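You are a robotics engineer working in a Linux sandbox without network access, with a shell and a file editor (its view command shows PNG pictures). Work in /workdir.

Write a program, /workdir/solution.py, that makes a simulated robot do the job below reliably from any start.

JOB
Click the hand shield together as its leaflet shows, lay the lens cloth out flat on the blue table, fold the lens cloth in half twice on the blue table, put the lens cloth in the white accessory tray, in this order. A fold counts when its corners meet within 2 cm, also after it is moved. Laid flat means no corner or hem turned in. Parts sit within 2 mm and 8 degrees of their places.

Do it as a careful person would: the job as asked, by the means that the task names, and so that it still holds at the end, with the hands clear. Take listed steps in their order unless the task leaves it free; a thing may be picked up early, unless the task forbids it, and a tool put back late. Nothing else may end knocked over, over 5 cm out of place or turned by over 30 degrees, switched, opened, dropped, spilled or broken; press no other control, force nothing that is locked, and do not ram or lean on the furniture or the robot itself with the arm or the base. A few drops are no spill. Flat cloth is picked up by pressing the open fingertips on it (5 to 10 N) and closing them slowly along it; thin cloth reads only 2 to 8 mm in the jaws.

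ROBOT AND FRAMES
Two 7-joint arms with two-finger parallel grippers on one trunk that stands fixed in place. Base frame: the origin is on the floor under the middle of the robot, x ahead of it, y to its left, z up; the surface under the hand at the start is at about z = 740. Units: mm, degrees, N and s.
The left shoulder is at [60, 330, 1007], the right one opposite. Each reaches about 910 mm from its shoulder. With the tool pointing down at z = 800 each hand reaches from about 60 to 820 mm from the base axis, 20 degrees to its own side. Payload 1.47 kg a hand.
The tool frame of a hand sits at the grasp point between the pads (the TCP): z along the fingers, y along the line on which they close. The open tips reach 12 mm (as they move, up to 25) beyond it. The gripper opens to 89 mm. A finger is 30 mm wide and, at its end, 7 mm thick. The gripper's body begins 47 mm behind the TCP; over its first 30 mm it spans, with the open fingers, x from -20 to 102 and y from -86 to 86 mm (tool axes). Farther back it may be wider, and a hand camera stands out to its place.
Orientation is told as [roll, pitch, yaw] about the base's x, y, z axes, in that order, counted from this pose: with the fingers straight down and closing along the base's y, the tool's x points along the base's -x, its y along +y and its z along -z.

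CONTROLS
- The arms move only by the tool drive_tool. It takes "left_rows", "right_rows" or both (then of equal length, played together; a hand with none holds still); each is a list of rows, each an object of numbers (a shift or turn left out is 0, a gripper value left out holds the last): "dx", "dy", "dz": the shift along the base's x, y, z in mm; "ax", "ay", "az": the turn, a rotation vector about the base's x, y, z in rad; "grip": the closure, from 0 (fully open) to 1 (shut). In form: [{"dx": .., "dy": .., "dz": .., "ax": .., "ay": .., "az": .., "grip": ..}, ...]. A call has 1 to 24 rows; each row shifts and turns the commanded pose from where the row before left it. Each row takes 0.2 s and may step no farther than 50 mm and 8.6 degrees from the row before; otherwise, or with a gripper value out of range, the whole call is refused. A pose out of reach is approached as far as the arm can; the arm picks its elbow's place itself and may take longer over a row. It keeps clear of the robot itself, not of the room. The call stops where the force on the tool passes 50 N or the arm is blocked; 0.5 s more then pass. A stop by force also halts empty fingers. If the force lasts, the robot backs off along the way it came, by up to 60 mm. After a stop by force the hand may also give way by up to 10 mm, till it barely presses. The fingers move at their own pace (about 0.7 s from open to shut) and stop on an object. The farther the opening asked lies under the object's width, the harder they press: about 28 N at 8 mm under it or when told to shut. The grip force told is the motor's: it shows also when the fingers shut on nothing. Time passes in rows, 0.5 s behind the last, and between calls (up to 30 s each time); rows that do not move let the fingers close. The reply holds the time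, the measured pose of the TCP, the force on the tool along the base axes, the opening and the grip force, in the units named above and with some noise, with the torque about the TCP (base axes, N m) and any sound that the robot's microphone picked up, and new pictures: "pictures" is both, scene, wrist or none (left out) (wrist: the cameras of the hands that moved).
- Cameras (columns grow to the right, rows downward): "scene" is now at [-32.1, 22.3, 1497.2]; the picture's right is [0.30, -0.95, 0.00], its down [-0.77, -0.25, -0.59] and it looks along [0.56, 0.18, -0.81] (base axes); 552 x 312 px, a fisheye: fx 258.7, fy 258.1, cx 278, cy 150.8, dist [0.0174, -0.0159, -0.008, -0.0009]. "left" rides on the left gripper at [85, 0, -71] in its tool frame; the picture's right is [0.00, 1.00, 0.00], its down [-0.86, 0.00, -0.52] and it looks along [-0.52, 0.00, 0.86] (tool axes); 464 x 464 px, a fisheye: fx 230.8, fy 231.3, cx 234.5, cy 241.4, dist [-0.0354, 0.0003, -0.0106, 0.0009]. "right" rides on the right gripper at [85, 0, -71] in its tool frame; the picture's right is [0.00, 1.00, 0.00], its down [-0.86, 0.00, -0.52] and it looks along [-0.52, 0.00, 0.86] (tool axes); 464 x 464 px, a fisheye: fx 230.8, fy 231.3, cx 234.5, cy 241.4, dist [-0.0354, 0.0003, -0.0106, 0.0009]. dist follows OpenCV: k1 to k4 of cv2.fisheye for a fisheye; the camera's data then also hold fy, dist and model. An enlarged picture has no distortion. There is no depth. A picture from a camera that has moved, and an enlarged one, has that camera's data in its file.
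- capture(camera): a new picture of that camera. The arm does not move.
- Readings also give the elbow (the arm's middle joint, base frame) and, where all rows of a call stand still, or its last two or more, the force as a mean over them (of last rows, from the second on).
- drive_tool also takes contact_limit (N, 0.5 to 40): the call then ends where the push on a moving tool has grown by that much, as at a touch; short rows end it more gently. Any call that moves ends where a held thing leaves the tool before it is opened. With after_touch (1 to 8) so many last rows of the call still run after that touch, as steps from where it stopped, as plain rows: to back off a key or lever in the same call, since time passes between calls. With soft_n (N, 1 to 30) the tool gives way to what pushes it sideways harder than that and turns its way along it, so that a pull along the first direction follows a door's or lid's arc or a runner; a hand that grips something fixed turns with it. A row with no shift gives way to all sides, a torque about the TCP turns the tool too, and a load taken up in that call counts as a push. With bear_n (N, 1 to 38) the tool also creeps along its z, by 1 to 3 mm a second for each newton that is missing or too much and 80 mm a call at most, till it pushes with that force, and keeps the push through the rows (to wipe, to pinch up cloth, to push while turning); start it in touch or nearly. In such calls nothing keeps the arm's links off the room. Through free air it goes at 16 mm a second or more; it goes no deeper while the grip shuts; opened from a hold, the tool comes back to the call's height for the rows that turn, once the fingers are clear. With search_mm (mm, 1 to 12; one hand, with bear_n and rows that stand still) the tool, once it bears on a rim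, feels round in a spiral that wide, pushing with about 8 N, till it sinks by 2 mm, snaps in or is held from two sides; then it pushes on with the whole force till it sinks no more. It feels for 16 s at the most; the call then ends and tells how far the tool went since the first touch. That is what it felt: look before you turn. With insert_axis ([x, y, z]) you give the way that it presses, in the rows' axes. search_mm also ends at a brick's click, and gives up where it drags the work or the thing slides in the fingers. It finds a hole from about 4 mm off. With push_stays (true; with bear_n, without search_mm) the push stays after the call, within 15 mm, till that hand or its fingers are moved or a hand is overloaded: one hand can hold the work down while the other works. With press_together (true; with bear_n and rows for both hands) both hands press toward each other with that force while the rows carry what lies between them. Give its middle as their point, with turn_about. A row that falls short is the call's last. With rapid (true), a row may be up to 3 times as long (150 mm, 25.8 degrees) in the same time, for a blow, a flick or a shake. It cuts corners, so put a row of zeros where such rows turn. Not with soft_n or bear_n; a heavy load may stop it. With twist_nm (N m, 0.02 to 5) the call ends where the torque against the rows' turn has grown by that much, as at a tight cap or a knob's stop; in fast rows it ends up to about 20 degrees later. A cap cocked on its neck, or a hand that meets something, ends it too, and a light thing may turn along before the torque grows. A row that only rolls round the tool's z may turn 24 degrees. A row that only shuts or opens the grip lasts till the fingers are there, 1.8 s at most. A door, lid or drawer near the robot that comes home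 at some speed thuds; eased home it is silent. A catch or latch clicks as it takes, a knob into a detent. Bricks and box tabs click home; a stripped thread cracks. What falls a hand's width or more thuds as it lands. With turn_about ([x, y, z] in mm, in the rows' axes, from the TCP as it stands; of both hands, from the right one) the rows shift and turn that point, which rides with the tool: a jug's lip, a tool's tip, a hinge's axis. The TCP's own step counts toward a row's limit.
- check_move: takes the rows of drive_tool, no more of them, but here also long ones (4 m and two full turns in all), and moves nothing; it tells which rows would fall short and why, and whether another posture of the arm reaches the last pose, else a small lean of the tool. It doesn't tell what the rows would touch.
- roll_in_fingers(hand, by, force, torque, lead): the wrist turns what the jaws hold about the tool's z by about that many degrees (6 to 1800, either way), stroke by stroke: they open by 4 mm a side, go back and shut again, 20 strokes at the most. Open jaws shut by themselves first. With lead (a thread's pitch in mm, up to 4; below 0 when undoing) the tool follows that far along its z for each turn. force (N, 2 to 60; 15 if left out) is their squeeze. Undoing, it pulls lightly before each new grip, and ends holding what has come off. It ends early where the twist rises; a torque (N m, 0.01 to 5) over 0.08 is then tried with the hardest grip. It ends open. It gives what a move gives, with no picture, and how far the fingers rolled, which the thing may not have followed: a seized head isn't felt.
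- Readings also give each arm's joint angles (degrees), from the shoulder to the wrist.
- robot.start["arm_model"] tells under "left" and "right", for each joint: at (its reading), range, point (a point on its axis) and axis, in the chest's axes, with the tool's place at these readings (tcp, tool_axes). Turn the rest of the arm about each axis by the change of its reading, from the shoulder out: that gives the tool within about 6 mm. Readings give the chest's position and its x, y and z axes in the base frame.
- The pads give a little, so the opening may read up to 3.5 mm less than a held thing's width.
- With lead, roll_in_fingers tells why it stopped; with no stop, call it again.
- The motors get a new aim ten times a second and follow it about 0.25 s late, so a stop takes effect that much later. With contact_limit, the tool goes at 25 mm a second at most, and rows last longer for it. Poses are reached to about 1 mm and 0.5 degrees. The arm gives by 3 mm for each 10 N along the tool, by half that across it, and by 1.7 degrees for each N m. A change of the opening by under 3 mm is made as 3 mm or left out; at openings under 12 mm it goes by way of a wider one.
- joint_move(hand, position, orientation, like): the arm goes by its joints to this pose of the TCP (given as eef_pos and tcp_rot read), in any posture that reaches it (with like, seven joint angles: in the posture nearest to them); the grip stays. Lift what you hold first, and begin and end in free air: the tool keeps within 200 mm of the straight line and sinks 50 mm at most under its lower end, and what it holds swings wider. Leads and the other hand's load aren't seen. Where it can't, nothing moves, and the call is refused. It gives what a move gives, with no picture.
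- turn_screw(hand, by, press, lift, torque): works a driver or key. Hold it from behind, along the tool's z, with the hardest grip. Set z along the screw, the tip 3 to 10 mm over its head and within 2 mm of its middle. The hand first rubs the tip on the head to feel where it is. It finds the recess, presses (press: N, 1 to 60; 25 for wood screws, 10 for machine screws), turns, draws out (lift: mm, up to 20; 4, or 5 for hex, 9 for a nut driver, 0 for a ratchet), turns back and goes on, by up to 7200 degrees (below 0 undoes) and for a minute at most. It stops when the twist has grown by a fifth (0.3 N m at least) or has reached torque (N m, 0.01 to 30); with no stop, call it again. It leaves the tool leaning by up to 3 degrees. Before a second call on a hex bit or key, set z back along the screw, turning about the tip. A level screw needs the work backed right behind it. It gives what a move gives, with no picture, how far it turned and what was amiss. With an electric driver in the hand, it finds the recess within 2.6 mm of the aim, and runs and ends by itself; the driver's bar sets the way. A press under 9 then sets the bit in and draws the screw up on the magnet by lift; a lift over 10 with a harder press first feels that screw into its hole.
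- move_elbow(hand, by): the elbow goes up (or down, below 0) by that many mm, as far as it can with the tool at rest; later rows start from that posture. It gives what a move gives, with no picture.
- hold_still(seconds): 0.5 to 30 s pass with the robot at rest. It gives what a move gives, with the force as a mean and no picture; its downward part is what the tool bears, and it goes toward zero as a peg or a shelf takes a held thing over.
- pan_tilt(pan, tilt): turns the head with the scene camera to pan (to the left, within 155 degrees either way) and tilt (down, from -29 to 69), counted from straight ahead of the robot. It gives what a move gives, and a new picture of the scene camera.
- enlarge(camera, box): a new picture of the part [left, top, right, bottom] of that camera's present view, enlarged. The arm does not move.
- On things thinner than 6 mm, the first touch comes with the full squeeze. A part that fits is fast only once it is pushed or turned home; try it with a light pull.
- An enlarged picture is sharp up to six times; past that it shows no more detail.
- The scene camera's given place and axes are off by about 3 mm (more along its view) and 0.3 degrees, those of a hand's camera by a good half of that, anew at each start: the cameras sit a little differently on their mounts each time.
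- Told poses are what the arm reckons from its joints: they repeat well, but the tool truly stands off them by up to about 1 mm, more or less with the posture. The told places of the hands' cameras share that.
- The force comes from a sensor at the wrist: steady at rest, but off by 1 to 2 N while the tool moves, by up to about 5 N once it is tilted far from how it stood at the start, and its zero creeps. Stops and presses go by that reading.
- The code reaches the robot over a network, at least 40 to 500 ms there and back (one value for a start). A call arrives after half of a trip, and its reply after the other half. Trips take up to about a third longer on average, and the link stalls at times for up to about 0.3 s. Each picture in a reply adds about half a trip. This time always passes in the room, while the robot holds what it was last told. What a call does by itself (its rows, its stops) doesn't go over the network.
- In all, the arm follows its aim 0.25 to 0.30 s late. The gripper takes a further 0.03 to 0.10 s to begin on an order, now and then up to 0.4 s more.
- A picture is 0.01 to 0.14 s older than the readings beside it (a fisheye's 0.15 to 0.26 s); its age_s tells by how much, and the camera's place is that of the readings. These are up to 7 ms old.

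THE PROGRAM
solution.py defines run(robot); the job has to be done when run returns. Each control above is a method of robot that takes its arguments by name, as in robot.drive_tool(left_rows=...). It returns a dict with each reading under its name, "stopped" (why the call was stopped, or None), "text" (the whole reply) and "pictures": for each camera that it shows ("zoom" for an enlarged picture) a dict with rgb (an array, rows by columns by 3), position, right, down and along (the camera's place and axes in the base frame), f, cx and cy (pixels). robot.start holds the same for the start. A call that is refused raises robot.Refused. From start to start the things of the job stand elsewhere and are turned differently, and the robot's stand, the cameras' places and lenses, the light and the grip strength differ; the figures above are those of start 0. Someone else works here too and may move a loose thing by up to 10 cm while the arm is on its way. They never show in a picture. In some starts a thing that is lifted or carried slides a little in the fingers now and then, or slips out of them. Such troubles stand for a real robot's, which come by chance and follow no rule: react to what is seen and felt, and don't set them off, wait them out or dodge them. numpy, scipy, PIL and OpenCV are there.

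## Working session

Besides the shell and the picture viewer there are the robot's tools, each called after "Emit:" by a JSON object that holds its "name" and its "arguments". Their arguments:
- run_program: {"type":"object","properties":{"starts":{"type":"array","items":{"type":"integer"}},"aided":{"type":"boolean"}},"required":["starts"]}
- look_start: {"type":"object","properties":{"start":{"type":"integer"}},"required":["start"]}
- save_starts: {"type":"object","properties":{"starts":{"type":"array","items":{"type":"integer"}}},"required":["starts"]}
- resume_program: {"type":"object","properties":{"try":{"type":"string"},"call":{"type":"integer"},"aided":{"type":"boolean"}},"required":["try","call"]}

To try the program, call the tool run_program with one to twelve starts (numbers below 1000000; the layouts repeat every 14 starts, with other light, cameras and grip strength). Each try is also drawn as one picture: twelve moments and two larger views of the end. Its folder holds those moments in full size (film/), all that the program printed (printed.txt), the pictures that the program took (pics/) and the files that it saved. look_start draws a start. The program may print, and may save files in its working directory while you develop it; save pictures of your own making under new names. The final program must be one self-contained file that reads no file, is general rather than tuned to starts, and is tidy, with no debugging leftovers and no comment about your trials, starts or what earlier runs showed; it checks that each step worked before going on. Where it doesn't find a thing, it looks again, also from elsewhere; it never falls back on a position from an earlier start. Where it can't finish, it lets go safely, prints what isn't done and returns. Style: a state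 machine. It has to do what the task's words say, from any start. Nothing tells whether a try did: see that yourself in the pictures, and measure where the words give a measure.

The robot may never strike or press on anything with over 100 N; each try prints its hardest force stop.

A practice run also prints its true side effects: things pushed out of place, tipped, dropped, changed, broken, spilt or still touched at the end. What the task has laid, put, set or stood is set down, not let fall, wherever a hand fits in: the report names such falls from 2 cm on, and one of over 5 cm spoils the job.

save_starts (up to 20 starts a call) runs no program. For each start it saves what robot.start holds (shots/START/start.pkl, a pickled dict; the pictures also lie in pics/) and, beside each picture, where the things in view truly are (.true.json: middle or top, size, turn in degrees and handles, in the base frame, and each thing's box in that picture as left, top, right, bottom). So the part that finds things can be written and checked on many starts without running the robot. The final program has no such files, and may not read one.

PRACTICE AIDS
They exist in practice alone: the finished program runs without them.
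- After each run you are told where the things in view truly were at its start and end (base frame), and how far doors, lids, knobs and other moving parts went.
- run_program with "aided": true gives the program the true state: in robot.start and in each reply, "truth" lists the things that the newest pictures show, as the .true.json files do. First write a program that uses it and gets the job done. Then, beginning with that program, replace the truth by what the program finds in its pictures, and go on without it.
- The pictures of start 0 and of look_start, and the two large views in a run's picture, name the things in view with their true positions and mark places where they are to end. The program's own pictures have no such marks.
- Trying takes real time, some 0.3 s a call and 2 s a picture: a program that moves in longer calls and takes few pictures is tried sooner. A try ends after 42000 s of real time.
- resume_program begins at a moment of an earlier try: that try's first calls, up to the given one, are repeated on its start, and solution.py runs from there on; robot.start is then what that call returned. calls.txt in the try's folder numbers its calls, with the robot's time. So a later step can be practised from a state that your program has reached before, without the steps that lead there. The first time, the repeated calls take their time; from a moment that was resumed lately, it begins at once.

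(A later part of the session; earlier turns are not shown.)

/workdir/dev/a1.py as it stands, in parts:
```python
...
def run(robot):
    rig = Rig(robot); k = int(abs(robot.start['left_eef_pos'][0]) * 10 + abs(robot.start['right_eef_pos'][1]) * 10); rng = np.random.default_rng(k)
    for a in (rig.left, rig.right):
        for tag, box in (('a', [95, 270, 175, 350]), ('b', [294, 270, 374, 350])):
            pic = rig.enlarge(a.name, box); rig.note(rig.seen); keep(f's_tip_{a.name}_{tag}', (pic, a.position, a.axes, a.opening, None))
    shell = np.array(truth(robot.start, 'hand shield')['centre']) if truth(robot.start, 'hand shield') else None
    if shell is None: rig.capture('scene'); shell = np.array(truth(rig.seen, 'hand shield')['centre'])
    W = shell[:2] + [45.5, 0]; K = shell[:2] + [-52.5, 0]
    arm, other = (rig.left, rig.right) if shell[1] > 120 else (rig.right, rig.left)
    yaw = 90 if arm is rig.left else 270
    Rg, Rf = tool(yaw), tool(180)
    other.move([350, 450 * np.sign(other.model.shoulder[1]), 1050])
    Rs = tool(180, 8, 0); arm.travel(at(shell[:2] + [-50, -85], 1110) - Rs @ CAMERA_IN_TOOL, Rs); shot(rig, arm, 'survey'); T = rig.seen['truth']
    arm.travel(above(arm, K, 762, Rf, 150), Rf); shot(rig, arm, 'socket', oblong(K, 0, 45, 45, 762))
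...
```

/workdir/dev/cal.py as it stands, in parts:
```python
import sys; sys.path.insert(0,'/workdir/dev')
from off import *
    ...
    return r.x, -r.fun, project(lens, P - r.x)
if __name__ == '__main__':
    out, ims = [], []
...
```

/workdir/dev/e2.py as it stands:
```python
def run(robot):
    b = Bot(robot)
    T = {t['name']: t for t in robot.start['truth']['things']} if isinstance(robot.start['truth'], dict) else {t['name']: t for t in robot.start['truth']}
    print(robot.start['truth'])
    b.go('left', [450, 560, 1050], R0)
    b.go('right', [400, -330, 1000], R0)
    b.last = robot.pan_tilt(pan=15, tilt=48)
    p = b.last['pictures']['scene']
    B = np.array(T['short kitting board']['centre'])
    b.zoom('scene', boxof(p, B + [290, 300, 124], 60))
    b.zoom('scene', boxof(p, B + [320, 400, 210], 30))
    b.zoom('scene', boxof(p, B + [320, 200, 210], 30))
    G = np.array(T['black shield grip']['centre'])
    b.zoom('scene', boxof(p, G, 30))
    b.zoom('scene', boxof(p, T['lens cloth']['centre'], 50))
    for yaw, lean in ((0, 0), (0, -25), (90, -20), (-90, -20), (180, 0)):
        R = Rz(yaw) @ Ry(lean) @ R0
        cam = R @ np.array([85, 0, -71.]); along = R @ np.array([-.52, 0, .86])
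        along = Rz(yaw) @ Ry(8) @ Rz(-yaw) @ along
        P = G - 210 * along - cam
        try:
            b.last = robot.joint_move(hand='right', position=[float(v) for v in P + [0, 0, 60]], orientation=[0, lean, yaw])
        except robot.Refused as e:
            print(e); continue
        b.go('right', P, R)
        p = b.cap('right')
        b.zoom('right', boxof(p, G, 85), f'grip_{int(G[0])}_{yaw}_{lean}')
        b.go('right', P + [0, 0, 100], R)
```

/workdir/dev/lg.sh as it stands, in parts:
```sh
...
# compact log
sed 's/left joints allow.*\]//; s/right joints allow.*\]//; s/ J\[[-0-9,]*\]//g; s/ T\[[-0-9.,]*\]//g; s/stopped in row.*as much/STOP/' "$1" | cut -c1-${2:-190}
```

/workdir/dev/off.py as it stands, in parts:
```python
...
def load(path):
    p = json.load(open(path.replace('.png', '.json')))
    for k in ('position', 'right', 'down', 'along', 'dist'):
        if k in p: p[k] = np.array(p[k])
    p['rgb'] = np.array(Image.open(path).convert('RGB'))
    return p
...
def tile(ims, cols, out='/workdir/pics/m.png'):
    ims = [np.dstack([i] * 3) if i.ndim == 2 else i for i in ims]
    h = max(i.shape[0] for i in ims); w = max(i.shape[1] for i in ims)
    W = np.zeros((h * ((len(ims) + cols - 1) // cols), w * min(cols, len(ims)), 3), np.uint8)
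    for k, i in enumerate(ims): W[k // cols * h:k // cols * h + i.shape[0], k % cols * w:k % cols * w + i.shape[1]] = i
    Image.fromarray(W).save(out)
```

```bash
cd /workdir; for s in 16 17 18 19 21 23 25 27; do echo "== $s"; grep -v '^t[0-9]' runs/024_start$s/log.txt | grep -v '^    \(clear\|dark\)' | tr '\n' ';' | sed 's/    //g; s/\.0\b//g; s/hand shield/SH/g; s/yellow glass retainer/RET/g; s/black shield grip/GRIP/g' | fold -w 2000; echo; done
```

```text
== 16
t-1 l [455.3,458.2,1049.3] [0,0,0] F[0,0,0] T[0,0,0] w88.8/0.1 J[-26,-12,7,116,1,75,160] r [388.9,-47.1,1093.7] [0,0,0] F[0,0,0] T[0,0,0] w88.8/0 J[36,-8,3,105,0,83,-139]  3.85 times; it has an f, cx and cy of its own;t-1  3.85 times; it has an f, cx and cy of its own;t-1  3.85 times; it has an f, cx and cy of its own;t-1  3.85 times; it has an f, cx and cy of its own;t-1  taken;t-1  2.16 times; it has an f, cx and cy of its own;t-1  0.47 times; it has an f, cx and cy of its own;t-1  0.47 times; it has an f, cx and cy of its own;t-1  0.47 times; it has an f, cx and cy of its own;t-1  taken;glass 0 offset [-0.  0.];glass first stop 0.3 [ 0.7 -1.2];t-1  0.47 times; it has an f, cx and cy of its own;SH [554, 208, 766] -90 0 [750, 782];t-1  0.47 times; it has an f, cx and cy of its own;t-1  taken;t-1  taken;glass 1 offset [9.18485099e-17 1.50000000e+00];glass first stop 12.4 [-0.8  0. ];glass searched 2.8 [1.  1.5] 17.3;glass after 2.9;t-1  0.47 times; it has an f, cx and cy of its own;SH [559, 212, 766] -91 0 [750, 782];t-1  0.47 times; it has an f, cx and cy of its own;t-1  taken;glass 2 offset [6.123234e-17 1.000000e+00];glass first stop 12.4 [2.4 1.1];glass searched 2.9 [ 2.4 -1.4] 17.4;glass after 2.4;t-1  0.47 times; it has an f, cx and cy of its own;SH [556, 212, 766] -91 0 [750, 782];t-1  0.47 times;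 it has an f, cx and cy of its own;RET [383, -55, 756] 46 0 [750, 762];t-1  taken;t-1  1.66 times; it has an f, cx and cy of its own;RET [603, 296, 831] 90 0 [824, 837];retainer offset [6.123234e-17 1.000000e+00];retainer first stop 6.5 [ 1.5 -0.2];retainer searched 5.8 [1.5 0.4] 17.3;retainer after 5.5;bear 10 4.7 [-2.9  0.5 10.1];bear 20 4.8 [-7.1  0.9 19.9];bear 30 3.1 [-12.3   2.   30. ];t-1  0.47 times; it has an f, cx and cy of its own;RET [610, 213, 780] 88 10 [767, 793];SH [556, 212, 766] -91 0 [750, 782];retainer press -0.3 4;retainer press -0.5 8.1;retainer press -0.7 13.2;retainer press -4.6 8.1;retainer press -5 11;t-1  0.47 times; it has an f, cx and cy 
of its own;RET [609, 211, 780] 85 10 [767, 793];SH [556, 212, 766] -91 0 [750, 782];t-1  1.56 times; it has an f, cx and cy of its own;t-1  0.47 times; it has an f, cx and cy of its own;GRIP [384, 205, 771] 0 0 [750, 792];t-1  taken;t-1  2.31 times; it has an f, cx and cy of its own;GRIP [378, 212, 843] -90 1 [821, 864];grip offset [-0. -0.];t-1  3.33 times; it has an f, cx and cy of its own;grip first stop -0.3 [-4.   0.4];bear 10 -0.2 [-2.3  0.8  9.6];bear 20 -0.7 [-5.4  1.3 18.7];bear 30 -4.4 [-3.   2.2 22.7];t-1  0.47 times; it has an f, cx and cy of its own;GRIP [459, 212, 780] -89 12 [748, 812];SH [557, 212, 766] -91 0 [750, 782];grip press -0.2 4.8;grip press -0.4 11;grip press -0.8 16.1;grip press -0.7 22.1;grip press -0.7 24.5;t-1  0.47 times; it has an f, cx and cy of its own;RET [609, 211, 780] 85 10 [767, 792];GRIP [440, 204, 777] -95 11 [746, 808];SH [557, 212, 766] -91 0 [750, 782];
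== 17
t-1 l [476.9,349.5,1014.2] [-0.1,0,0.1] F[0,0,0] T[0,0,0] w88.9/0 J[-61,-19,51,120,16,72,163] r [383.9,-77,1086.7] [0,0,0] F[0,0,0] T[0,0,0] w88.9/0.1 J[40,-13,-2,111,0,82,-141]  3.85 times; it has an f, cx and cy of its own;t-1  3.85 times; it has an f, cx and cy of its own;t-1  3.85 times; it has an f, cx and cy of its own;t-1  3.85 times; it has an f, cx and cy of its own;t-1  taken;t-1  2.17 times; it has an f, cx and cy of its own;t-1  0.47 times; it has an f, cx and cy of its own;t-1  0.47 times; it has an f, cx and cy of its own;t-1  0.47 times; it has an f, cx and cy of its own;t-1  taken;glass 0 offset [9.18485099e-17 1.50000000e+00];glass first stop 15.3 [ 0.4 -0.8];glass searched 10.8 [-6.2 -1.8] 17.3;glass after 10.4;t-1  0.47 times; it has an f, cx and cy of its own;SH [555, 208, 766] -90 0 [750, 782];t-1  0.47 times; it has an f, cx and cy of its own;t-1  taken;t-1  taken;glass 1 offset [-1.5000000e+00  1.8369702e-16];glass first stop 15.7 [1.4 0. ];glass searched 11.9 [1.9 4.9] 17.3;glass after 12.2;t-1  0.47 times; it has an f, cx and cy of its own;SH [557, 205, 766] -90 0 [750, 782];t-1  0.47 times; it has an f, cx and cy of its own;t-1  taken;glass 2 offset [-0. -0.];glass first stop 14.6 [2.1 1.4];glass searched 9 [5. 3.] 17.2;glass after 9.2;t-1  0.47 times; it has an f, cx and cy of its own;SH [562, 204, 766] -92 0 [750, 782];t-1  0.47 times; it has an f, cx and cy of its own;RET [374, -32, 756] -180 0 [750, 762];t-1  taken;t-1  1.66 times; it has an f, cx and cy of its own;RET [607, 289, 830] 91 0 [824, 837];retainer offset [-0.  0.];retainer first stop 12.2 [ 0.  -1.4];retainer searched 6.9 [ 2.6 -3.2] 17.2;retainer after 6.6;bear 10 5.1 [-5.5  1.3 11.9];bear 20 5 [-9.3  2.  20.7];bear 30 3.6 [-14.3   3.7  29.2];t-1  0.47 times; it has an f,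 cx and cy of its own;RET [611, 205, 778] 89 10 [762, 794];SH [564, 203, 766] -91 0 [750, 782];retainer press -0.1 4.9;retainer press -0.5 7.9;retainer press -1.5 0.2;t-1  0.47 times; it has an f, cx and cy
 of its own;RET [614, 205, 778] 87 10 [763, 794];SH [566, 204, 766] -91 0 [750, 782];t-1  1.74 times; it has an f, cx and cy of its own;t-1  0.47 times; it has an f, cx and cy of its own;GRIP [384, 205, 771] 0 0 [750, 792];t-1  taken;t-1  2.31 times; it has an f, cx and cy of its own;GRIP [394, 205, 842] -90 0 [821, 863];grip offset [-1.8369702e-16 -1.0000000e+00];t-1  3.33 times; it has an f, cx and cy of its own;grip first stop 10.3 [-0.6  0.2];grip searched 2.9 [-1.4  0.8] 3;grip after 2.9;bear 10 2.8 [-4.2  1.4  9.7];bear 20 2.7 [-8.8  2.9 20.1];bear 30 2.3 [-11.9   3.2  29.6];t-1  0.47 times; it has an f, cx and cy of its own;GRIP [477, 205, 775] -91 1 [752, 797];SH [566, 204, 766] -91 0 [750, 782];grip press -0.2 6;grip press -0.2 11.4;grip press -0.3 17.5;grip press -0.5 23.5;grip press -1.5 28.6;t-1  0.47 times; it has an f, cx and cy of its own;RET [614, 205, 778] 87 10 [763, 794];GRIP [477, 205, 774] -91 0 [753, 795];SH [566, 204, 766] -91 0 [750, 782];
== 18
t-1 l [395.5,240.4,1039] [0,0,0] F[0,0,0] T[0,0,0] w88.8/0 J[36,-27,-17,129,-7,76,-157] r [547.6,-230.2,992.6] [0,0,0] F[0,0,0] T[0,0,0] w88.8/0.1 J[-62,33,90,105,-34,77,-143]  3.85 times; it has an f, cx and cy of its own;t-1  3.85 times; it has an f, cx and cy of its own;t-1  3.85 times; it has an f, cx and cy of its own;t-1  3.85 times; it has an f, cx and cy of its own;t-1  taken;t-1  2.15 times; it has an f, cx and cy of its own;t-1  0.47 times; it has an f, cx and cy of its own;t-1  0.47 times; it has an f, cx and cy of its own;t-1  0.47 times; it has an f, cx and cy of its own;t-1  taken;glass 0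 offset [-1.8369702e-16 -1.0000000e+00];glass first stop 11.9 [0.5 0.2];glass searched -3.3 [2.7 3.8] 18.2;t-1  0.47 times; it has an f, cx and cy of its own;SH [606, 61, 766] -91 0 [750, 782];t-1  0.47 times; it has an f, cx and cy of its own;t-1  taken;t-1  taken;glass 1 offset [-0.  0.];glass first stop 12.2 [ 2.2 -5.1];glass searched 4.3 [-0.2  1.7] 7.4;glass after 4.3;t-1  0.47 times; it has an f, cx and cy of its own;SH [606, 62, 766] -91 0 [750, 782];t-1  0.47 times; it has an f, cx and cy of its own;t-1  taken;glass 2 offset [0. 0.];glass first stop 10.4 [ 0.7 -1. ];glass searched 5.2 [ 2.3 -0.9] 17.5;glass after 5.1;t-1  0.66 times; it has an f, cx and cy of its own;SH [607, 62, 766] -90 0 [750, 782];t-1  0.47 times; it has an f, cx and cy of its own;RET [412, -225, 753] 81 7 [740, 766];t-1  taken;t-1  1.66 times; it has an f, cx and cy of its own;RET [653, -23, 830] 90 7 [817, 843];retainer offset [6.123234e-17 1.000000e+00];retainer first stop 7.1 [0.5 1.4];retainer searched 5.4 [0.6 2.6] 17.4;retainer after 5.1;bear 10 5.4 [-1.9 -1.4  9.7];bear 20 4.4 [-3.3 -3.1 18.3];bear 30 3.7 [-13.4 -10.2  30.2];t-1  0.47 times; it has an f, cx and cy of its own;RET [655, 65, 778] 88 7 [766, 791];SH [608, 59, 766] -92 0 [750, 782];retainer press -0.1 4;retainer press -0.2 7.4;retainer press -0.3 11;retainer press -0.5 13.7;retainer press -0.5 17;t-1  0.47 times; it has 
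an f, cx and cy of its own;RET [653, 66, 778] 89 7 [765, 791];SH [608, 59, 766] -92 0 [750, 782];t-1  1.72 times; it has an f, cx and cy of its own;t-1  0.47 times; it has an f, cx and cy of its own;GRIP [434, 55, 771] 0 0 [750, 792];t-1  taken;t-1  2.31 times; it has an f, cx and cy of its own;GRIP [438, 60, 843] -90 0 [822, 865];grip offset [-1.8369702e-16 -1.0000000e+00];t-1  3.33 times; it has an f, cx and cy of its own;grip first stop 10.2 [1.  1.6];grip searched 1.1 [-5.3  2.9] 7.2;bear 10 1 [-3.6 -3.4 10.5];bear 20 0.9 [-8.5 -7.1 20.1];bear 30 0.8 [-13.1 -10.7  29.4];t-1  0.47 times; it has an f, cx and cy of its own;GRIP [517, 62, 775] -92 1 [752, 797];SH [605, 59, 766] -92 0 [750, 782];grip press -0.2 5.3;grip press -0.2 9.1;grip press -0.3 13.3;grip press -0.3 17.8;grip press -0.4 21.7;t-1  0.47 times; it has an f, cx and cy of its own;RET [652, 64, 778] 89 7 [765, 791];GRIP [516, 62, 775] -92 1 [752, 797];SH [605, 59, 766] -92 0 [750, 782];
== 19
t-1 l [395.4,240.4,1055.8] [0,0,0] F[0,0,0] T[0,0,0] w89/0.1 J[35,-27,-16,126,-7,79,-157] r [440.2,-143,1017.8] [0,0,0] F[0,0,0] T[0,0,0] w89/0 J[83,-17,-50,119,-14,72,-141]  3.85 times; it has an f, cx and cy of its own;t-1  3.85 times; it has an f, cx and cy of its own;t-1  3.85 times; it has an f, cx and cy of its own;t-1  3.85 times; it has an f, cx and cy of its own;t-1  taken;t-1  2.15 times; it has an f, cx and cy of its own;t-1  0.47 times; it has an f, cx and cy of its own;t-1  0.47 times; it has an f, cx and cy of its own;t-1  0.47 times; it has an f, cx and cy of its own;t-1  taken;glass 0 offset [-1.0000000e+00  1.2246468e-16];glass first stop 13.2 [0.3 0.9];glass searched -0.2 [4.  1.6] 9.1;t-1  0.47 times; it has an f, cx and cy of its own;SH [606, 59, 766] -89 0 [750, 782];t-1  0.47 times; it has an f,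 cx and cy of its own;t-1  taken;t-1  taken;glass 1 offset [9.18485099e-17 1.50000000e+00];glass first stop 12.9 [ 0.4 -0.2];glass searched 1.3 [1.2 1.3] 3.2;t-1  0.47 times; it has an f, cx and cy of its own;SH [605, 61, 766] -90 0 [750, 782];t-1  0.47 times; it has an f, cx and cy of its own;t-1  taken;glass 2 offset [-4.5924255e-16 -2.5000000e+00];glass first stop 9.5 [ 0.3 -0.3];glass searched 4.5 [-0.6  0.2] 17.2;glass after 4;t-1  0.47 times; it has an f, cx and cy of its own;SH [608, 60, 766] -91 0 [750, 782];t-1  0.47 times; it has an f, cx and cy of its own;RET [419, -192, 756] 33 0 [750, 762];t-1  taken;t-1  1.66 times; it has an f, cx and cy of its own;RET [654, -24, 830] 90 0 [824, 836];retainer offset [1.5308085e-16 2.5000000e+00];retainer first stop 7.9 [1.3 1. ];retainer searched 7.7 [1.3 0.7] 17.2;retainer after 7.1;bear 10 6.8 [-0.9 -0.9  8.9];bear 20 5.4 [-1.9 -2.2 17.2];bear 30 4.7 [-6.2 -5.9 28.3];t-1  0.47 times; it has an f, cx and cy of its own;RET [658, 64, 779] 89 3 [772, 786];SH [608, 54, 766] -92 0 [750, 782];retainer press -2.5 0.2;retainer press -5.2 0.3;retainer press -8.4 0.3;retainer press -9.6 2.8;retainer press -9.9 6.3;
t-1  0.47 times; it has an f, cx and cy of its own;RET [661, 64, 779] 88 2 [772, 786];SH [608, 54, 766] -92 0 [750, 782];t-1  1.65 times; it has an f, cx and cy of its own;t-1  0.47 times; it has an f, cx and cy of its own;GRIP [434, 55, 771] 0 0 [750, 792];t-1  taken;t-1  2.31 times; it has an f, cx and cy of its own;GRIP [436, 54, 842] -90 0 [821, 864];grip offset [-1.0000000e+00  1.2246468e-16];t-1  3.33 times; it has an f, cx and cy of its own;grip first stop 5.7 [-0.2 -0.2];grip searched -3 [-1.5 -0.8] 3;bear 10 -3.1 [-4.5 -3.4 10. ];bear 20 -3.2 [-9.6 -7.4 19.9];bear 30 -3.4 [-14.3 -11.   29.4];t-1  0.47 times; it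 has an f, cx and cy of its own;GRIP [519, 55, 775] -91 1 [752, 797];SH [608, 53, 766] -91 0 [750, 782];grip press -0.3 4.8;grip press -0.3 9;grip press -0.3 13.6;grip press -0.7 17.6;grip press -0.8 22;t-1  0.47 times; it has an f, cx and cy of its own;RET [662, 63, 779] 89 2 [772, 786];GRIP [519, 55, 775] -91 1 [752, 797];SH [608, 53, 766] -91 0 [750, 782];
== 21
t-1 l [418.7,198.7,1043.1] [-0.1,-0.1,0.2] F[0,0,0] T[0,0,0] w88.7/0.1 J[38,-19,-15,123,-5,75,-154] r [402.8,-228,1095.9] [0,0,0] F[0,0,0] T[0,0,0] w88.7/0.1 J[78,-36,-43,117,-23,90,-139]  3.85 times; it has an f, cx and cy of its own;t-1  3.85 times; it has an f, cx and cy of its own;t-1  3.85 times; it has an f, cx and cy of its own;t-1  3.85 times; it has an f, cx and cy of its own;t-1  taken;t-1  2.16 times; it has an f, cx and cy of its own;t-1  0.47 times; it has an f, cx and cy of its own;t-1  0.47 times; it has an f, cx and cy of its own;t-1  0.47 times; it has an f, cx and cy of its own;t-1  taken;glass 0 offset [-2.500000e+00  3.061617e-16];glass first stop 15 [0.2 1. ];glass searched 6.3 [1.2 4. ] 12.4;glass after 0.1;t-1  0.47 times; it has an f, cx and cy of its own;SH [602, 12, 766] -90 0 [750, 782];t-1  0.47 times; it has an f, cx and cy of its own;t-1  taken;t-1  taken;glass 1 offset [0. 0.];glass first stop 1.1 [1. 0.];t-1  0.47 times; it has an f, cx and cy of its own;SH [602, 12, 766] -90 0 [750, 782];t-1  0.47 times; it has an f, cx and cy of its own;t-1  taken;glass 2 offset [9.18485099e-17 1.50000000e+00];glass first stop 9.1 [-2.4 -0.3];glass searched 0.3 [ 1.1 -4.4] 13.1;t-1  0.47 times; it has an f, cx and cy of its own;SH [601, 10, 766] -90 0 [750, 782];t-1  0.47 times; it has an f, cx and cy of its own;RET [446, -244, 756] 113 0 [750, 762];t-1  taken;t-1  1.66 times; it has an f, cx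 and cy of its own;RET [647, -75, 830] 90 0 [824, 836];retainer offset [-1.5000000e+00  1.8369702e-16];retainer first stop 4.3 [0.6 0.1];retainer searched 2 [-0.3  1.2] 17.5;bear 10 1.9 [ 0.5 -1.2 10.4];bear 20 0.9 [-2.5 -4.1 19.6];bear 30 -0.4 [-10.8  -9.4  29.7];t-1  0.47 times; it has an f, cx and cy of its own;RET [645, 11, 774] 92 0 [768, 780];SH [599, 10, 766] -88 0 [750, 782];retainer press -0.1 4.2;retainer press -0.2 8;retainer press 0.1 10.6;retainer press -1.4 12.5;retainer press -1.6 17.3;t-1  0.47 times; it has an f, cx and cy of its own;RET [645, 1
1, 774] 92 0 [768, 780];SH [599, 10, 766] -88 0 [750, 782];t-1  1.74 times; it has an f, cx and cy of its own;t-1  0.47 times; it has an f, cx and cy of its own;GRIP [434, 5, 771] 0 0 [750, 792];t-1  taken;t-1  2.31 times; it has an f, cx and cy of its own;GRIP [427, 11, 843] -89 0 [822, 865];grip offset [6.123234e-17 1.000000e+00];t-1  3.33 times; it has an f, cx and cy of its own;grip first stop 11.2 [0.  0.8];grip searched 2.4 [-6.3  6.4] 6.7;grip after 2.4;bear 10 2.2 [-4.5 -3.  10.5];bear 20 2.1 [-8.6 -5.3 20. ];bear 30 1.8 [-12.9  -8.3  29.5];t-1  0.47 times; it has an f, cx and cy of its own;GRIP [505, 18, 775] -90 1 [752, 797];SH [594, 17, 766] -91 0 [750, 782];grip press -0.2 4;grip press -0.2 8.9;grip press -0.3 14.5;grip press -0.3 18.2;grip press -0.5 22.8;t-1  0.47 times; it has an f, cx and cy of its own;RET [640, 17, 774] 90 0 [768, 780];GRIP [505, 19, 775] -91 1 [752, 797];SH [594, 17, 766] -91 0 [750, 782];
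== 23
t-1 l [432.9,312.9,995.6] [0,-0.1,0.1] F[0,0,0] T[0,0,0] w88.8/0 J[78,-46,-58,129,-38,82,-143] r [461.9,-15.3,1084] [0.1,0.1,0.1] F[0,0,0] T[0,0,0] w88.8/0.1 J[25,6,13,89,-1,83,-140]  3.85 times; it has an f, cx and cy of its own;t-1  3.85 times; it has an f, cx and cy of its own;t-1  3.85 times; it has an f, cx and cy of its own;t-1  3.85 times; it has an f, cx and cy of its own;t-1  taken;t-1  2.19 times; it has an f, cx and cy of its own;t-1  0.47 times; it has an f, cx and cy of its own;t-1  0.47 times; it has an f, cx and cy of its own;t-1  0.47 times; it has an f, cx and cy of its own;t-1  taken;glass 0 offset [0. 0.];glass first stop 0 [ 0.5 -0.8];t-1  0.47 times; it has an f, cx and cy of its own;SH [554, 208, 766] -90 0 [750, 782];t-1  0.47 times; it has an f, cx and cy of its own;t-1  taken;t-1  taken;glass 1 offset [-4.5924255e-16 -2.5000000e+00];glass first stop 12.9 [ 0.2 -0.1];glass searched 9.1 [-5.2 -5.7] 17.3;glass after 9;t-1  0.47 times; it has an f, cx and cy of its own;SH [559, 208, 766] -90 0 [750, 782];t-1  0.47 times; it has an f, cx and cy of its own;t-1  taken;glass 2 offset [6.123234e-17 1.000000e+00];glass first stop 12.6 [-0.5 -0.5];glass searched 12.5 [-2.  -2.2] 17.2;glass after 12.3;t-1  0.47 times; it has an f, cx and cy of its own;SH [559, 208, 766] -90 0 [750, 782];t-1  0.47 times; it has an f, cx and cy of its own;RET [398, 12, 756] -90 0 [750, 762];t-1  taken;t-1  1.66 times; it has an f, cx and cy of its own;RET [603, 293, 830] -90 0 [824, 836];retainer offset [2.5 0. ];retainer first stop 10.3 [-0.1 -1. ];retainer searched 10.2 [-0.6 -0.7] 17.2;retainer after 10.1;bear 10 10.1 [-2.7 -0.7 10.8];bear 20 10.3 [-5.2  0.6 19.9];bear 30 8.7 [-6.6  2.  27.8];t-1  0.47 times; it has an f, cx and cy of its own;RET [607, 208, 783] -91 7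 [772, 794];SH [559, 208, 766] -90 0 [750, 782];retainer press 0 4.5;retainer press -0.1 8.6;retainer press -4.7 6.1;retainer press -9.1 4.1;retainer press -12.3 4;t-1  0.47 times; it has an f, cx and cy o
f its own;RET [629, 208, 783] -91 4 [774, 792];SH [559, 208, 766] -90 0 [750, 782];t-1  1.68 times; it has an f, cx and cy of its own;t-1  0.47 times; it has an f, cx and cy of its own;GRIP [384, 205, 771] 0 0 [750, 792];t-1  taken;t-1  2.31 times; it has an f, cx and cy of its own;GRIP [386, 209, 842] -89 0 [821, 863];grip offset [1.5 0. ];t-1  3.33 times; it has an f, cx and cy of its own;grip first stop 7.8 [0.6 0.8];grip searched -1.1 [-4.1  0.4] 6.1;bear 10 -1.3 [-4.4  1.8 10.8];bear 20 -1.4 [-9.   3.1 20.9];bear 30 -2.3 [-14.8   4.7  30.4];t-1  0.47 times; it has an f, cx and cy of its own;GRIP [468, 209, 774] -90 0 [753, 795];SH [556, 209, 766] -90 0 [750, 782];grip press -0.1 5.9;grip press -0.1 12.1;grip press -0.2 18.6;grip press -0.2 24.8;grip press -0.2 31;t-1  0.47 times; it has an f, cx and cy of its own;RET [627, 209, 782] -91 2 [775, 790];GRIP [468, 209, 774] -90 0 [753, 795];SH [557, 209, 766] -90 0 [750, 782];
== 25
t-1 l [421.6,191.1,1077.5] [0,0,0] F[0,0,0] T[0,0,0] w88.7/0.1 J[38,-18,-14,116,-4,81,-154] r [404.9,-223.7,1077.4] [0,0,0] F[0,0,0] T[0,0,0] w88.7/0 J[77,-35,-43,120,-23,87,-139]  3.85 times; it has an f, cx and cy of its own;t-1  3.85 times; it has an f, cx and cy of its own;t-1  3.85 times; it has an f, cx and cy of its own;t-1  3.85 times; it has an f, cx and cy of its own;t-1  taken;t-1  2.18 times; it has an f, cx and cy of its own;t-1  0.47 times; it has an f, cx and cy of its own;t-1  0.47 times; it has an f, cx and cy of its own;t-1  0.47 times; it has an f, cx and cy of its own;t-1  taken;glass 0 offset [9.18485099e-17 1.50000000e+00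];glass first stop 15.4 [0.3 0.5];glass searched -0.2 [-1.9 -3.5] 13.2;t-1  0.47 times; it has an f, cx and cy of its own;SH [601, 5, 766] -90 0 [750, 782];t-1  0.47 times; it has an f, cx and cy of its own;t-1  taken;t-1  taken;glass 1 offset [0. 0.];glass first stop 1.7 [1.  0.7];t-1  0.47 times; it has an f, cx and cy of its own;SH [600, 5, 766] -90 0 [750, 782];t-1  0.47 times; it has an f, cx and cy of its own;t-1  taken;glass 2 offset [1.5 0. ];glass first stop 12.7 [1.2 0.6];glass searched 5.6 [-1.5  1.2] 5.5;glass after 5.6;t-1  0.47 times; it has an f, cx and cy of its own;SH [600, 5, 766] -90 0 [750, 782];t-1  0.47 times; it has an f, cx and cy of its own;RET [418, -261, 755] -126 9 [740, 770];t-1  taken;t-1  1.66 times; it has an f, cx and cy of its own;RET [645, -80, 829] -90 9 [814, 844];retainer offset [6.123234e-17 1.000000e+00];retainer first stop 12 [-0.2  0.6];retainer searched 5.3 [1.3 1.9] 4.6;retainer after 5.5;bear 10 4.8 [-1.8 -0.3  9.5];bear 20 2.3 [-5.6 -2.4 18.6];bear 30 -1.2 [-9.4 -6.  28. ];t-1  0.47 times; it has an f, cx and cy of its own;RET [647, 6, 774] -91 0 [768, 780];SH [601, 6, 766] -90 0 [750, 782];retainer press -0.6 4.1;retainer press -1 6.8;retainer press -1.2 9.2;retainer press -1.4 12.8;retainer press -1.5 16.9;t-1  0.47 times; it has an f, cx and cy of its own;RET [647, 6, 774] -91 0 
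[768, 780];SH [601, 6, 766] -90 0 [750, 782];t-1  1.72 times; it has an f, cx and cy of its own;t-1  0.47 times; it has an f, cx and cy of its own;GRIP [434, 5, 771] 0 0 [750, 792];t-1  taken;t-1  2.31 times; it has an f, cx and cy of its own;GRIP [430, 6, 844] -90 0 [823, 865];grip offset [-0. -0.];t-1  3.33 times; it has an f, cx and cy of its own;grip first stop 9.5 [0.4 0.5];grip searched 0.6 [-4.3  0.3] 6.4;bear 10 0.5 [-3.9 -3.8 10.2];bear 20 0.5 [-9.3 -7.3 20.6];bear 30 -0.7 [-12.6 -10.2  28.9];t-1  0.47 times; it has an f, cx and cy of its own;GRIP [510, 6, 774] -90 0 [753, 795];SH [599, 6, 766] -90 0 [750, 782];grip press -0.1 5.3;grip press -0.1 10.1;grip press -0.1 15.3;grip press -0.2 20.1;grip press -0.2 24.9;t-1  0.47 times; it has an f, cx and cy of its own;RET [646, 6, 774] -91 0 [768, 780];GRIP [511, 6, 774] -90 0 [753, 795];SH [599, 6, 766] -90 0 [750, 782];
== 27
t-1 l [418.3,198.3,1085.1] [0,0,0] F[0,0,0] T[0,0,0] w88.7/0 J[37,-19,-14,116,-4,82,-155] r [468.1,-205.9,994.8] [0,-0.1,-0.1] F[0,0,0] T[0,0,0] w88.7/0.1 J[100,-35,-68,120,-34,77,-134]  3.85 times; it has an f, cx and cy of its own;t-1  3.85 times; it has an f, cx and cy of its own;t-1  3.85 times; it has an f, cx and cy of its own;t-1  3.85 times; it has an f, cx and cy of its own;t-1  taken;t-1  2.15 times; it has an f, cx and cy of its own;t-1  0.47 times; it has an f, cx and cy of its own;t-1  0.47 times; it has an f, cx and cy of its own;t-1  0.47 times; it has an f, cx and cy of its own;t-1  taken;glass 0 offset [-2.7554553e-16 -1.5000000e+00];glass first stop 13.1 [0.5 0.4];glass searched 6.1 [0.9 0.9] 2.5;glass after 6.1;t-1  0.47 times; it has an f, cx and cy of its own;SH [604, 58, 766] -90 0 [750, 782];t-1  0.47 times; it has an f, cx and cy of its own;t-1  taken;t-1  taken;glass 1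 offset [1.5 0. ];glass first stop 13.2 [0.8 0.3];glass searched 0.7 [-2.7 -1.1] 8.5;t-1  0.47 times; it has an f, cx and cy of its own;SH [602, 58, 766] -90 0 [750, 782];t-1  0.47 times; it has an f, cx and cy of its own;t-1  taken;glass 2 offset [-0.  0.];glass first stop 6.5 [0.  0.2];glass searched 0.7 [0.5 0.7] 2.4;t-1  0.47 times; it has an f, cx and cy of its own;SH [602, 58, 766] -90 0 [750, 782];t-1  0.47 times; it has an f, cx and cy of its own;RET [422, -146, 756] -136 0 [750, 762];t-1  taken;t-1  1.66 times; it has an f, cx and cy of its own;RET [648, -28, 830] -90 0 [824, 836];retainer offset [-0. -0.];retainer first stop 3.8 [ 0.3 -1.1];bear 10 2 [-2.9 -3.2 10.7];bear 20 2 [-7.3 -6.1 19.8];bear 30 1.6 [-14.3 -10.9  30.9];t-1  0.47 times; it has an f, cx and cy of its own;RET [648, 56, 776] -90 0 [770, 782];SH [602, 56, 766] -90 0 [750, 782];retainer press -0.1 4.2;retainer press -0.2 8.1;retainer press -0.6 11.6;retainer press -0.2 15.4;retainer press -2.9 11.5;t-1  0.47 times; it has an f, cx and cy of its own;RET [648, 56, 776] -90 0 [770, 782];SH [602, 56, 766]
 -90 0 [750, 782];t-1  1.73 times; it has an f, cx and cy of its own;t-1  0.47 times; it has an f, cx and cy of its own;GRIP [434, 55, 771] 0 0 [750, 792];t-1  taken;t-1  2.31 times; it has an f, cx and cy of its own;GRIP [430, 57, 842] -90 0 [821, 864];grip offset [-0. -0.];t-1  3.33 times; it has an f, cx and cy of its own;grip first stop 10.1 [0.7 1.6];grip searched 1.3 [-4.  3.] 5.8;bear 10 1.1 [-4.3 -3.6 10.2];bear 20 1 [-8.7 -6.3 19.1];bear 30 0.7 [-13.8 -10.   29.9];t-1  0.47 times; it has an f, cx and cy of its own;GRIP [510, 59, 775] -90 1 [752, 797];SH [599, 58, 766] -91 0 [750, 782];grip press -0.1 4.1;grip press -0.2 8.7;grip press -0.2 13.5;grip press -0.3 17.3;grip press -0.6 21.9;t-1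  0.47 times; it has an f, cx and cy of its own;RET [646, 58, 776] -90 0 [770, 782];GRIP [510, 59, 775] -91 1 [752, 797];SH [599, 59, 766] -91 0 [750, 782];
```

```bash
cd /workdir; cut -c1-420 runs/024_start25/log.txt | sed 's/ J\[[-0-9,]*\]//g; s/ T\[[-0-9.,]*\]//g; s/right joints allow.*//; s/ l \[[^r]*r / r /' | sed -n '18,200p' | cut -c1-260 | grep -v '^    ' | tail -120
```

```text
t69.5 r [690.0,-274.3,839.2] [0.1,0.2,-90.0] F[-0.1,-0.6,-0.4] w66.3/0.0  
t70.4  
t-1.0  0.47 times; it has an f, cx and cy of its own
t72.9 r [689.4,-188.5,779.2] [0.1,-0.1,-90.0] F[-0.1,-0.1,0.2] w50.7/18.8  
t75.2 r [645.5,-81.5,849.2] [0.1,-0.1,-89.9] F[0.2,-0.2,-0.1] w50.7/18.7  
t76.9  
t-1.0  taken
glass 2 offset [1.5 0. ]
t78.7 r [646.5,4.9,830.0] [0.2,-0.1,-90.0] F[0.3,-0.1,0.0] w46.2/0.1 stopped in row 2 (right hand): the held thing left the tool; the comma 
t79.6 r [647.4,5.1,813.5] [0.2,-0.1,-90.0] F[0.1,-0.1,-0.1] w46.2/0.0 stopped in row 1 (right hand): the held thing left the tool; the comma 
t80.5 r [646.9,5.1,802.4] [0.2,-0.1,-90.0] F[-0.1,-0.1,0.1] w46.2/0.1  
t81.8 r [648.2,5.6,798.2] [0.4,0.0,-90.0] F[-0.5,-0.1,0.9] w46.2/0.0 stopped in row 1 (right hand): the force on the tool changed by as muc 
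glass first stop 12.7 [1.2 0.6]
t87.3 r [645.5,6.2,791.1] [0.9,-0.2,-90.3] F[0.6,-0.6,2.0] w46.2/0.6 stopped in row 2 (right hand): it sank and bears again, or is held fro the right tool went since the first touch: [-2.5, 0.9, -6.2]
glass searched 5.6 [-1.5  1.2] 5.5
t88.4 stopped in row 1 (right hand): the force on the tool changed by as muc 
glass after 5.6
t90.9 r [646.1,-78.9,849.7] [0.9,-0.2,-90.3] F[0.1,-0.4,-0.1] w62.6/0.0  
t92.6  
t-1.0  0.47 times; it has an f, cx and cy of its own
t95.3 r [368.1,-329.3,840.9] [0.2,0.1,-125.9] F[0.0,0.5,0.2] w62.6/0.2  
t96.3 r [368.2,-329.2,840.9] [0.1,0.0,-125.9] F[0.2,-0.2,0.0] w70.4/0.1  
t97.2  
t-1.0  0.47 times; it has an f, cx and cy of its own
t100.3 r [418.4,-260.5,775.6] [0.3,0.2,-125.9] F[0.4,-0.1,0.3] w51.3/25.2  
t101.4 r [418.8,-260.3,835.2] [0.2,0.0,-125.9] F[0.3,-0.2,-0.1] w51.3/25.4  
t103.5 r [645.3,-78.9,849.7] [0.2,0.0,-90.1] F[0.4,-0.4,-0.1] w51.3/24.7  
t104.4  
t-1.0  taken
t105.5  
t-1.0  1.66 times; it has an f, cx and cy of its own
retainer offset [6.123234e-17 1.000000e+00]
t106.7 r [646.1,6.1,835.0] [0.2,0.0,-90.3] F[0.7,-0.6,0.1] w51.3/24.3  
t107.8 r [644.8,6.8,815.3] [0.2,0.1,-90.2] F[0.1,-0.4,0.0] w51.3/25.1  
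t108.6 r [645.3,7.0,810.1] [0.2,0.1,-90.2] F[0.3,-0.5,-0.3] w51.3/25.3  
t109.8 r [645.3,6.6,805.5] [0.1,0.0,-90.2] F[0.5,-0.7,1.0] w51.3/24.5 stopped in row 1 (right hand): the force on the tool changed by as muc 
retainer first stop 12.0 [-0.2  0.6]
t114.4 r [646.8,7.9,798.8] [-1.7,-4.9,-90.8] F[-0.5,-0.4,2.3] w51.3/25.2 stopped in row 2 (right hand): it sank and bears again, or is held fro the right tool went since the first touch: [1.0, 0.7, -6.1]
retainer searched 5.3 [1.3 1.9] 4.6
t115.5 r [646.8,8.5,799.0] [-1.7,-4.9,-90.8] F[0.3,0.0,0.6] w51.3/24.7 stopped in row 1 (right hand): the force on the tool changed by as muc 
retainer after 5.5
t117.0 r [647.3,8.2,798.3] [-1.2,-5.1,-90.8] F[-1.8,-0.3,9.5] w51.3/24.9  
bear 10 4.8 [-1.8 -0.3  9.5]
t118.5 r [647.2,8.2,795.8] [-1.2,-5.1,-90.5] F[-5.6,-2.4,18.6] w51.3/24.6  
bear 20 2.3 [-5.6 -2.4 18.6]
t120.0 r [647.3,7.6,792.3] [-1.1,-4.6,-90.6] F[-9.4,-6.0,28.0] w51.3/24.6  heard: snap
bear 30 -1.2 [-9.4 -6.  28. ]
t122.5 r [644.5,-81.3,828.7] [-1.7,-4.9,-90.9] F[0.0,-0.2,0.1] w61.9/0.1  
t124.2  
t-1.0  0.47 times; it has an f, cx and cy of its own
t125.4 r [645.0,3.4,834.7] [-1.7,-5.0,-91.0] F[0.5,-0.1,0.4] w61.9/0.0  
t126.3 r [645.5,4.2,819.3] [-1.6,-4.9,-90.9] F[-0.1,-0.1,0.5] w61.9/0.1  
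t127.4 r [645.4,4.2,819.0] [-1.7,-4.9,-90.9] F[0.0,-0.2,0.2] w36.0/0.1  
t129.0 r [645.3,4.0,806.6] [-1.6,-4.9,-90.9] F[-1.1,0.0,1.6] w36.0/0.1 stopped in row 1 (right hand): the force on the tool changed by as muc 
t130.3 r [646.1,3.9,806.0] [-1.3,-4.7,-91.0] F[-0.4,-0.5,4.1] w36.4/0.2  
retainer press -0.6 4.1
t131.6 r [647.2,3.8,805.6] [-1.0,-4.7,-91.1] F[0.9,-1.1,6.8] w36.4/0.4  
retainer press -1.0 6.8
t133.5 r [648.6,3.8,805.4] [-1.1,-4.6,-91.1] F[2.0,-0.2,9.2] w36.4/1.1  
retainer press -1.2 9.2
t134.8 r [649.0,3.7,805.2] [-1.3,-4.4,-91.1] F[0.3,-1.9,12.8] w36.4/1.6  
retainer press -1.4 12.8
t136.0 r [649.6,3.9,805.1] [-1.4,-4.3,-91.1] F[-1.4,-3.4,16.9] w36.7/2.7  
retainer press -1.5 16.9
t137.1 r [640.6,4.9,820.8] [-2.0,-5.0,-91.0] F[-0.2,-0.4,0.3] w35.7/0.1  
t138.3 r [645.4,-79.9,850.4] [-1.8,-4.9,-90.9] F[0.2,-0.2,0.2] w35.7/0.1  
t139.2  
t-1.0  0.47 times; it has an f, cx and cy of its own
t140.8 r [645.7,-79.7,880.8] [-1.8,-4.9,-90.9] F[0.4,-0.4,0.2] w49.6/0.0  
t143.9 r [419.0,4.6,878.9] [0.3,0.0,-179.7] F[0.4,-0.4,0.2] w49.6/0.1  
t144.8  
t-1.0  1.72 times; it has an f, cx and cy of its own
t147.9 r [434.6,-80.5,866.2] [0.3,0.3,-89.6] F[0.2,-0.2,0.0] w49.6/0.1  
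t148.8  
t-1.0  0.47 times; it has an f, cx and cy of its own
t151.7 r [434.5,39.2,796.6] [0.1,0.1,-89.8] F[0.1,-0.5,0.3] w27.9/27.6  
t152.8 r [434.2,39.0,860.2] [0.1,0.0,-89.9] F[0.4,-0.5,-0.2] w27.9/27.7  
t155.7 r [464.2,6.6,869.4] [0.2,0.0,-179.6] F[0.1,-0.2,-0.5] w27.9/27.8  
t156.6  
t-1.0  taken
t157.6  
t-1.0  2.31 times; it has an f, cx and cy of its own
grip offset [-0. -0.]
t159.0 r [549.4,6.1,849.6] [0.2,0.0,-179.7] F[-0.1,-0.3,-0.4] w27.9/27.4  
t160.1 r [549.2,5.8,817.4] [0.1,0.0,-179.7] F[0.2,-0.2,-0.2] w27.9/27.8  
t161.0  
t-1.0  3.33 times; it has an f, cx and cy of its own
t162.0 r [548.9,5.9,821.7] [0.1,0.0,-179.7] F[0.2,-0.4,-0.4] w27.9/27.3  
t162.9 r [549.7,6.5,816.1] [0.1,0.1,-179.7] F[0.5,-0.2,-0.2] w27.9/27.9  
t164.3 r [548.9,6.5,809.5] [0.2,0.1,-179.7] F[0.3,-0.6,0.6] w27.9/27.4 stopped in row 1 (right hand): the force on the tool changed by as muc 
grip first stop 9.5 [0.4 0.5]
t170.7 r [544.2,6.3,800.6] [0.2,0.0,-179.7] F[0.0,-1.1,1.4] w27.9/27.7 stopped in row 2 (right hand): it sank and bears again, or is held fro the right tool went since the first touch: [-5.4, -0.9, -8.7]
grip searched 0.6 [-4.3  0.3] 6.4
t172.2 r [544.7,6.5,800.5] [0.2,0.0,-179.7] F[-3.9,-3.8,10.2] w27.9/27.8  
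bear 10 0.5 [-3.9 -3.8 10.2]
t173.7 r [544.8,6.5,800.5] [0.3,-0.1,-179.8] F[-9.3,-7.3,20.6] w27.9/27.9  
bear 20 0.5 [-9.3 -7.3 20.6]
t175.2 r [544.5,6.2,799.3] [0.1,0.1,-179.8] F[-12.6,-10.2,28.9] w27.9/27.7  heard: snap
bear 30 -0.7 [-12.6 -10.2  28.9]
t177.6 r [429.2,6.1,851.8] [0.1,0.2,-179.8] F[0.0,0.1,-0.1] w50.0/0.1  
t178.5  
t-1.0  0.47 times; it has an f, cx and cy of its own
t180.0 r [548.9,5.9,860.1] [0.1,0.0,-179.8] F[0.4,-0.2,0.3] w50.0/0.0  
t180.8 r [548.9,6.1,834.9] [0.1,0.1,-179.8] F[0.6,-0.4,0.2] w50.0/0.1  
t182.3 r [548.5,5.8,834.4] [0.1,0.1,-179.8] F[0.3,-0.5,0.0] w0.0/22.4  
t184.0 r [548.4,5.6,819.3] [0.2,0.0,-179.8] F[-0.3,-0.3,0.9] w0.0/22.3 stopped in row 1 (right hand): the force on the tool changed by as muc 
t185.3 r [548.5,5.6,819.2] [0.1,0.0,-179.8] F[-1.6,-1.6,5.3] w0.0/22.3  
grip press -0.1 5.3
t186.5 r [548.5,5.6,819.2] [0.1,0.0,-179.8] F[-4.0,-3.2,10.1] w0.0/21.7  
grip press -0.1 10.1
t187.8 r [548.6,5.7,819.2] [0.1,0.0,-179.8] F[-6.6,-4.8,15.3] w0.0/21.9  
grip press -0.1 15.3
t189.1 r [548.6,5.8,819.1] [0.1,0.0,-179.8] F[-9.0,-6.7,20.1] w0.0/21.8  
grip press -0.2 20.1
t190.4 r [548.7,5.8,819.1] [0.1,0.0,-179.8] F[-11.4,-8.2,24.9] w0.0/22.4  
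grip press -0.2 24.9
t191.4 r [548.1,6.4,836.4] [0.1,0.1,-179.8] F[0.3,-0.3,0.3] w0.0/22.6  
t193.5 r [430.2,5.9,868.9] [0.1,0.0,-179.9] F[0.0,0.0,-0.1] w59.8/0.1  
t194.4  
t-1.0  0.47 times; it has an f, cx and cy of its own
```

```bash
cd /workdir
cat > dev/sv.py <<'E'
import sys; sys.path.insert(0,'/workdir/dev')
from off import *
def get(run, tag): return pickle.load(open(f'/workdir/runs/{run}/s_{tag}.pkl','rb'))
if __name__ == '__main__':
    cols, size = int(sys.argv[1]), int(sys.argv[2]); ims = []
    for r in sys.argv[3].split(','):
        for tag in sys.argv[4].split(','):
            im = cv2.resize(get(r if '_' in r else '024_start' + r, tag)[0]['rgb'], (size, size), interpolation=cv2.INTER_AREA); cv2.putText(im, r + ':' + tag, (2, 12), 0, .45, (255, 0, 255)); ims.append(im)
    tile(ims, cols)
E
python3 dev/sv.py 4 400 25 tip_right_a,tip_right_b,survey,socket,holder180,holder,glass0,glasswide,held0,held1,retainer,held3,gripside,grip,held4,near4
```

```text
(no output)
```

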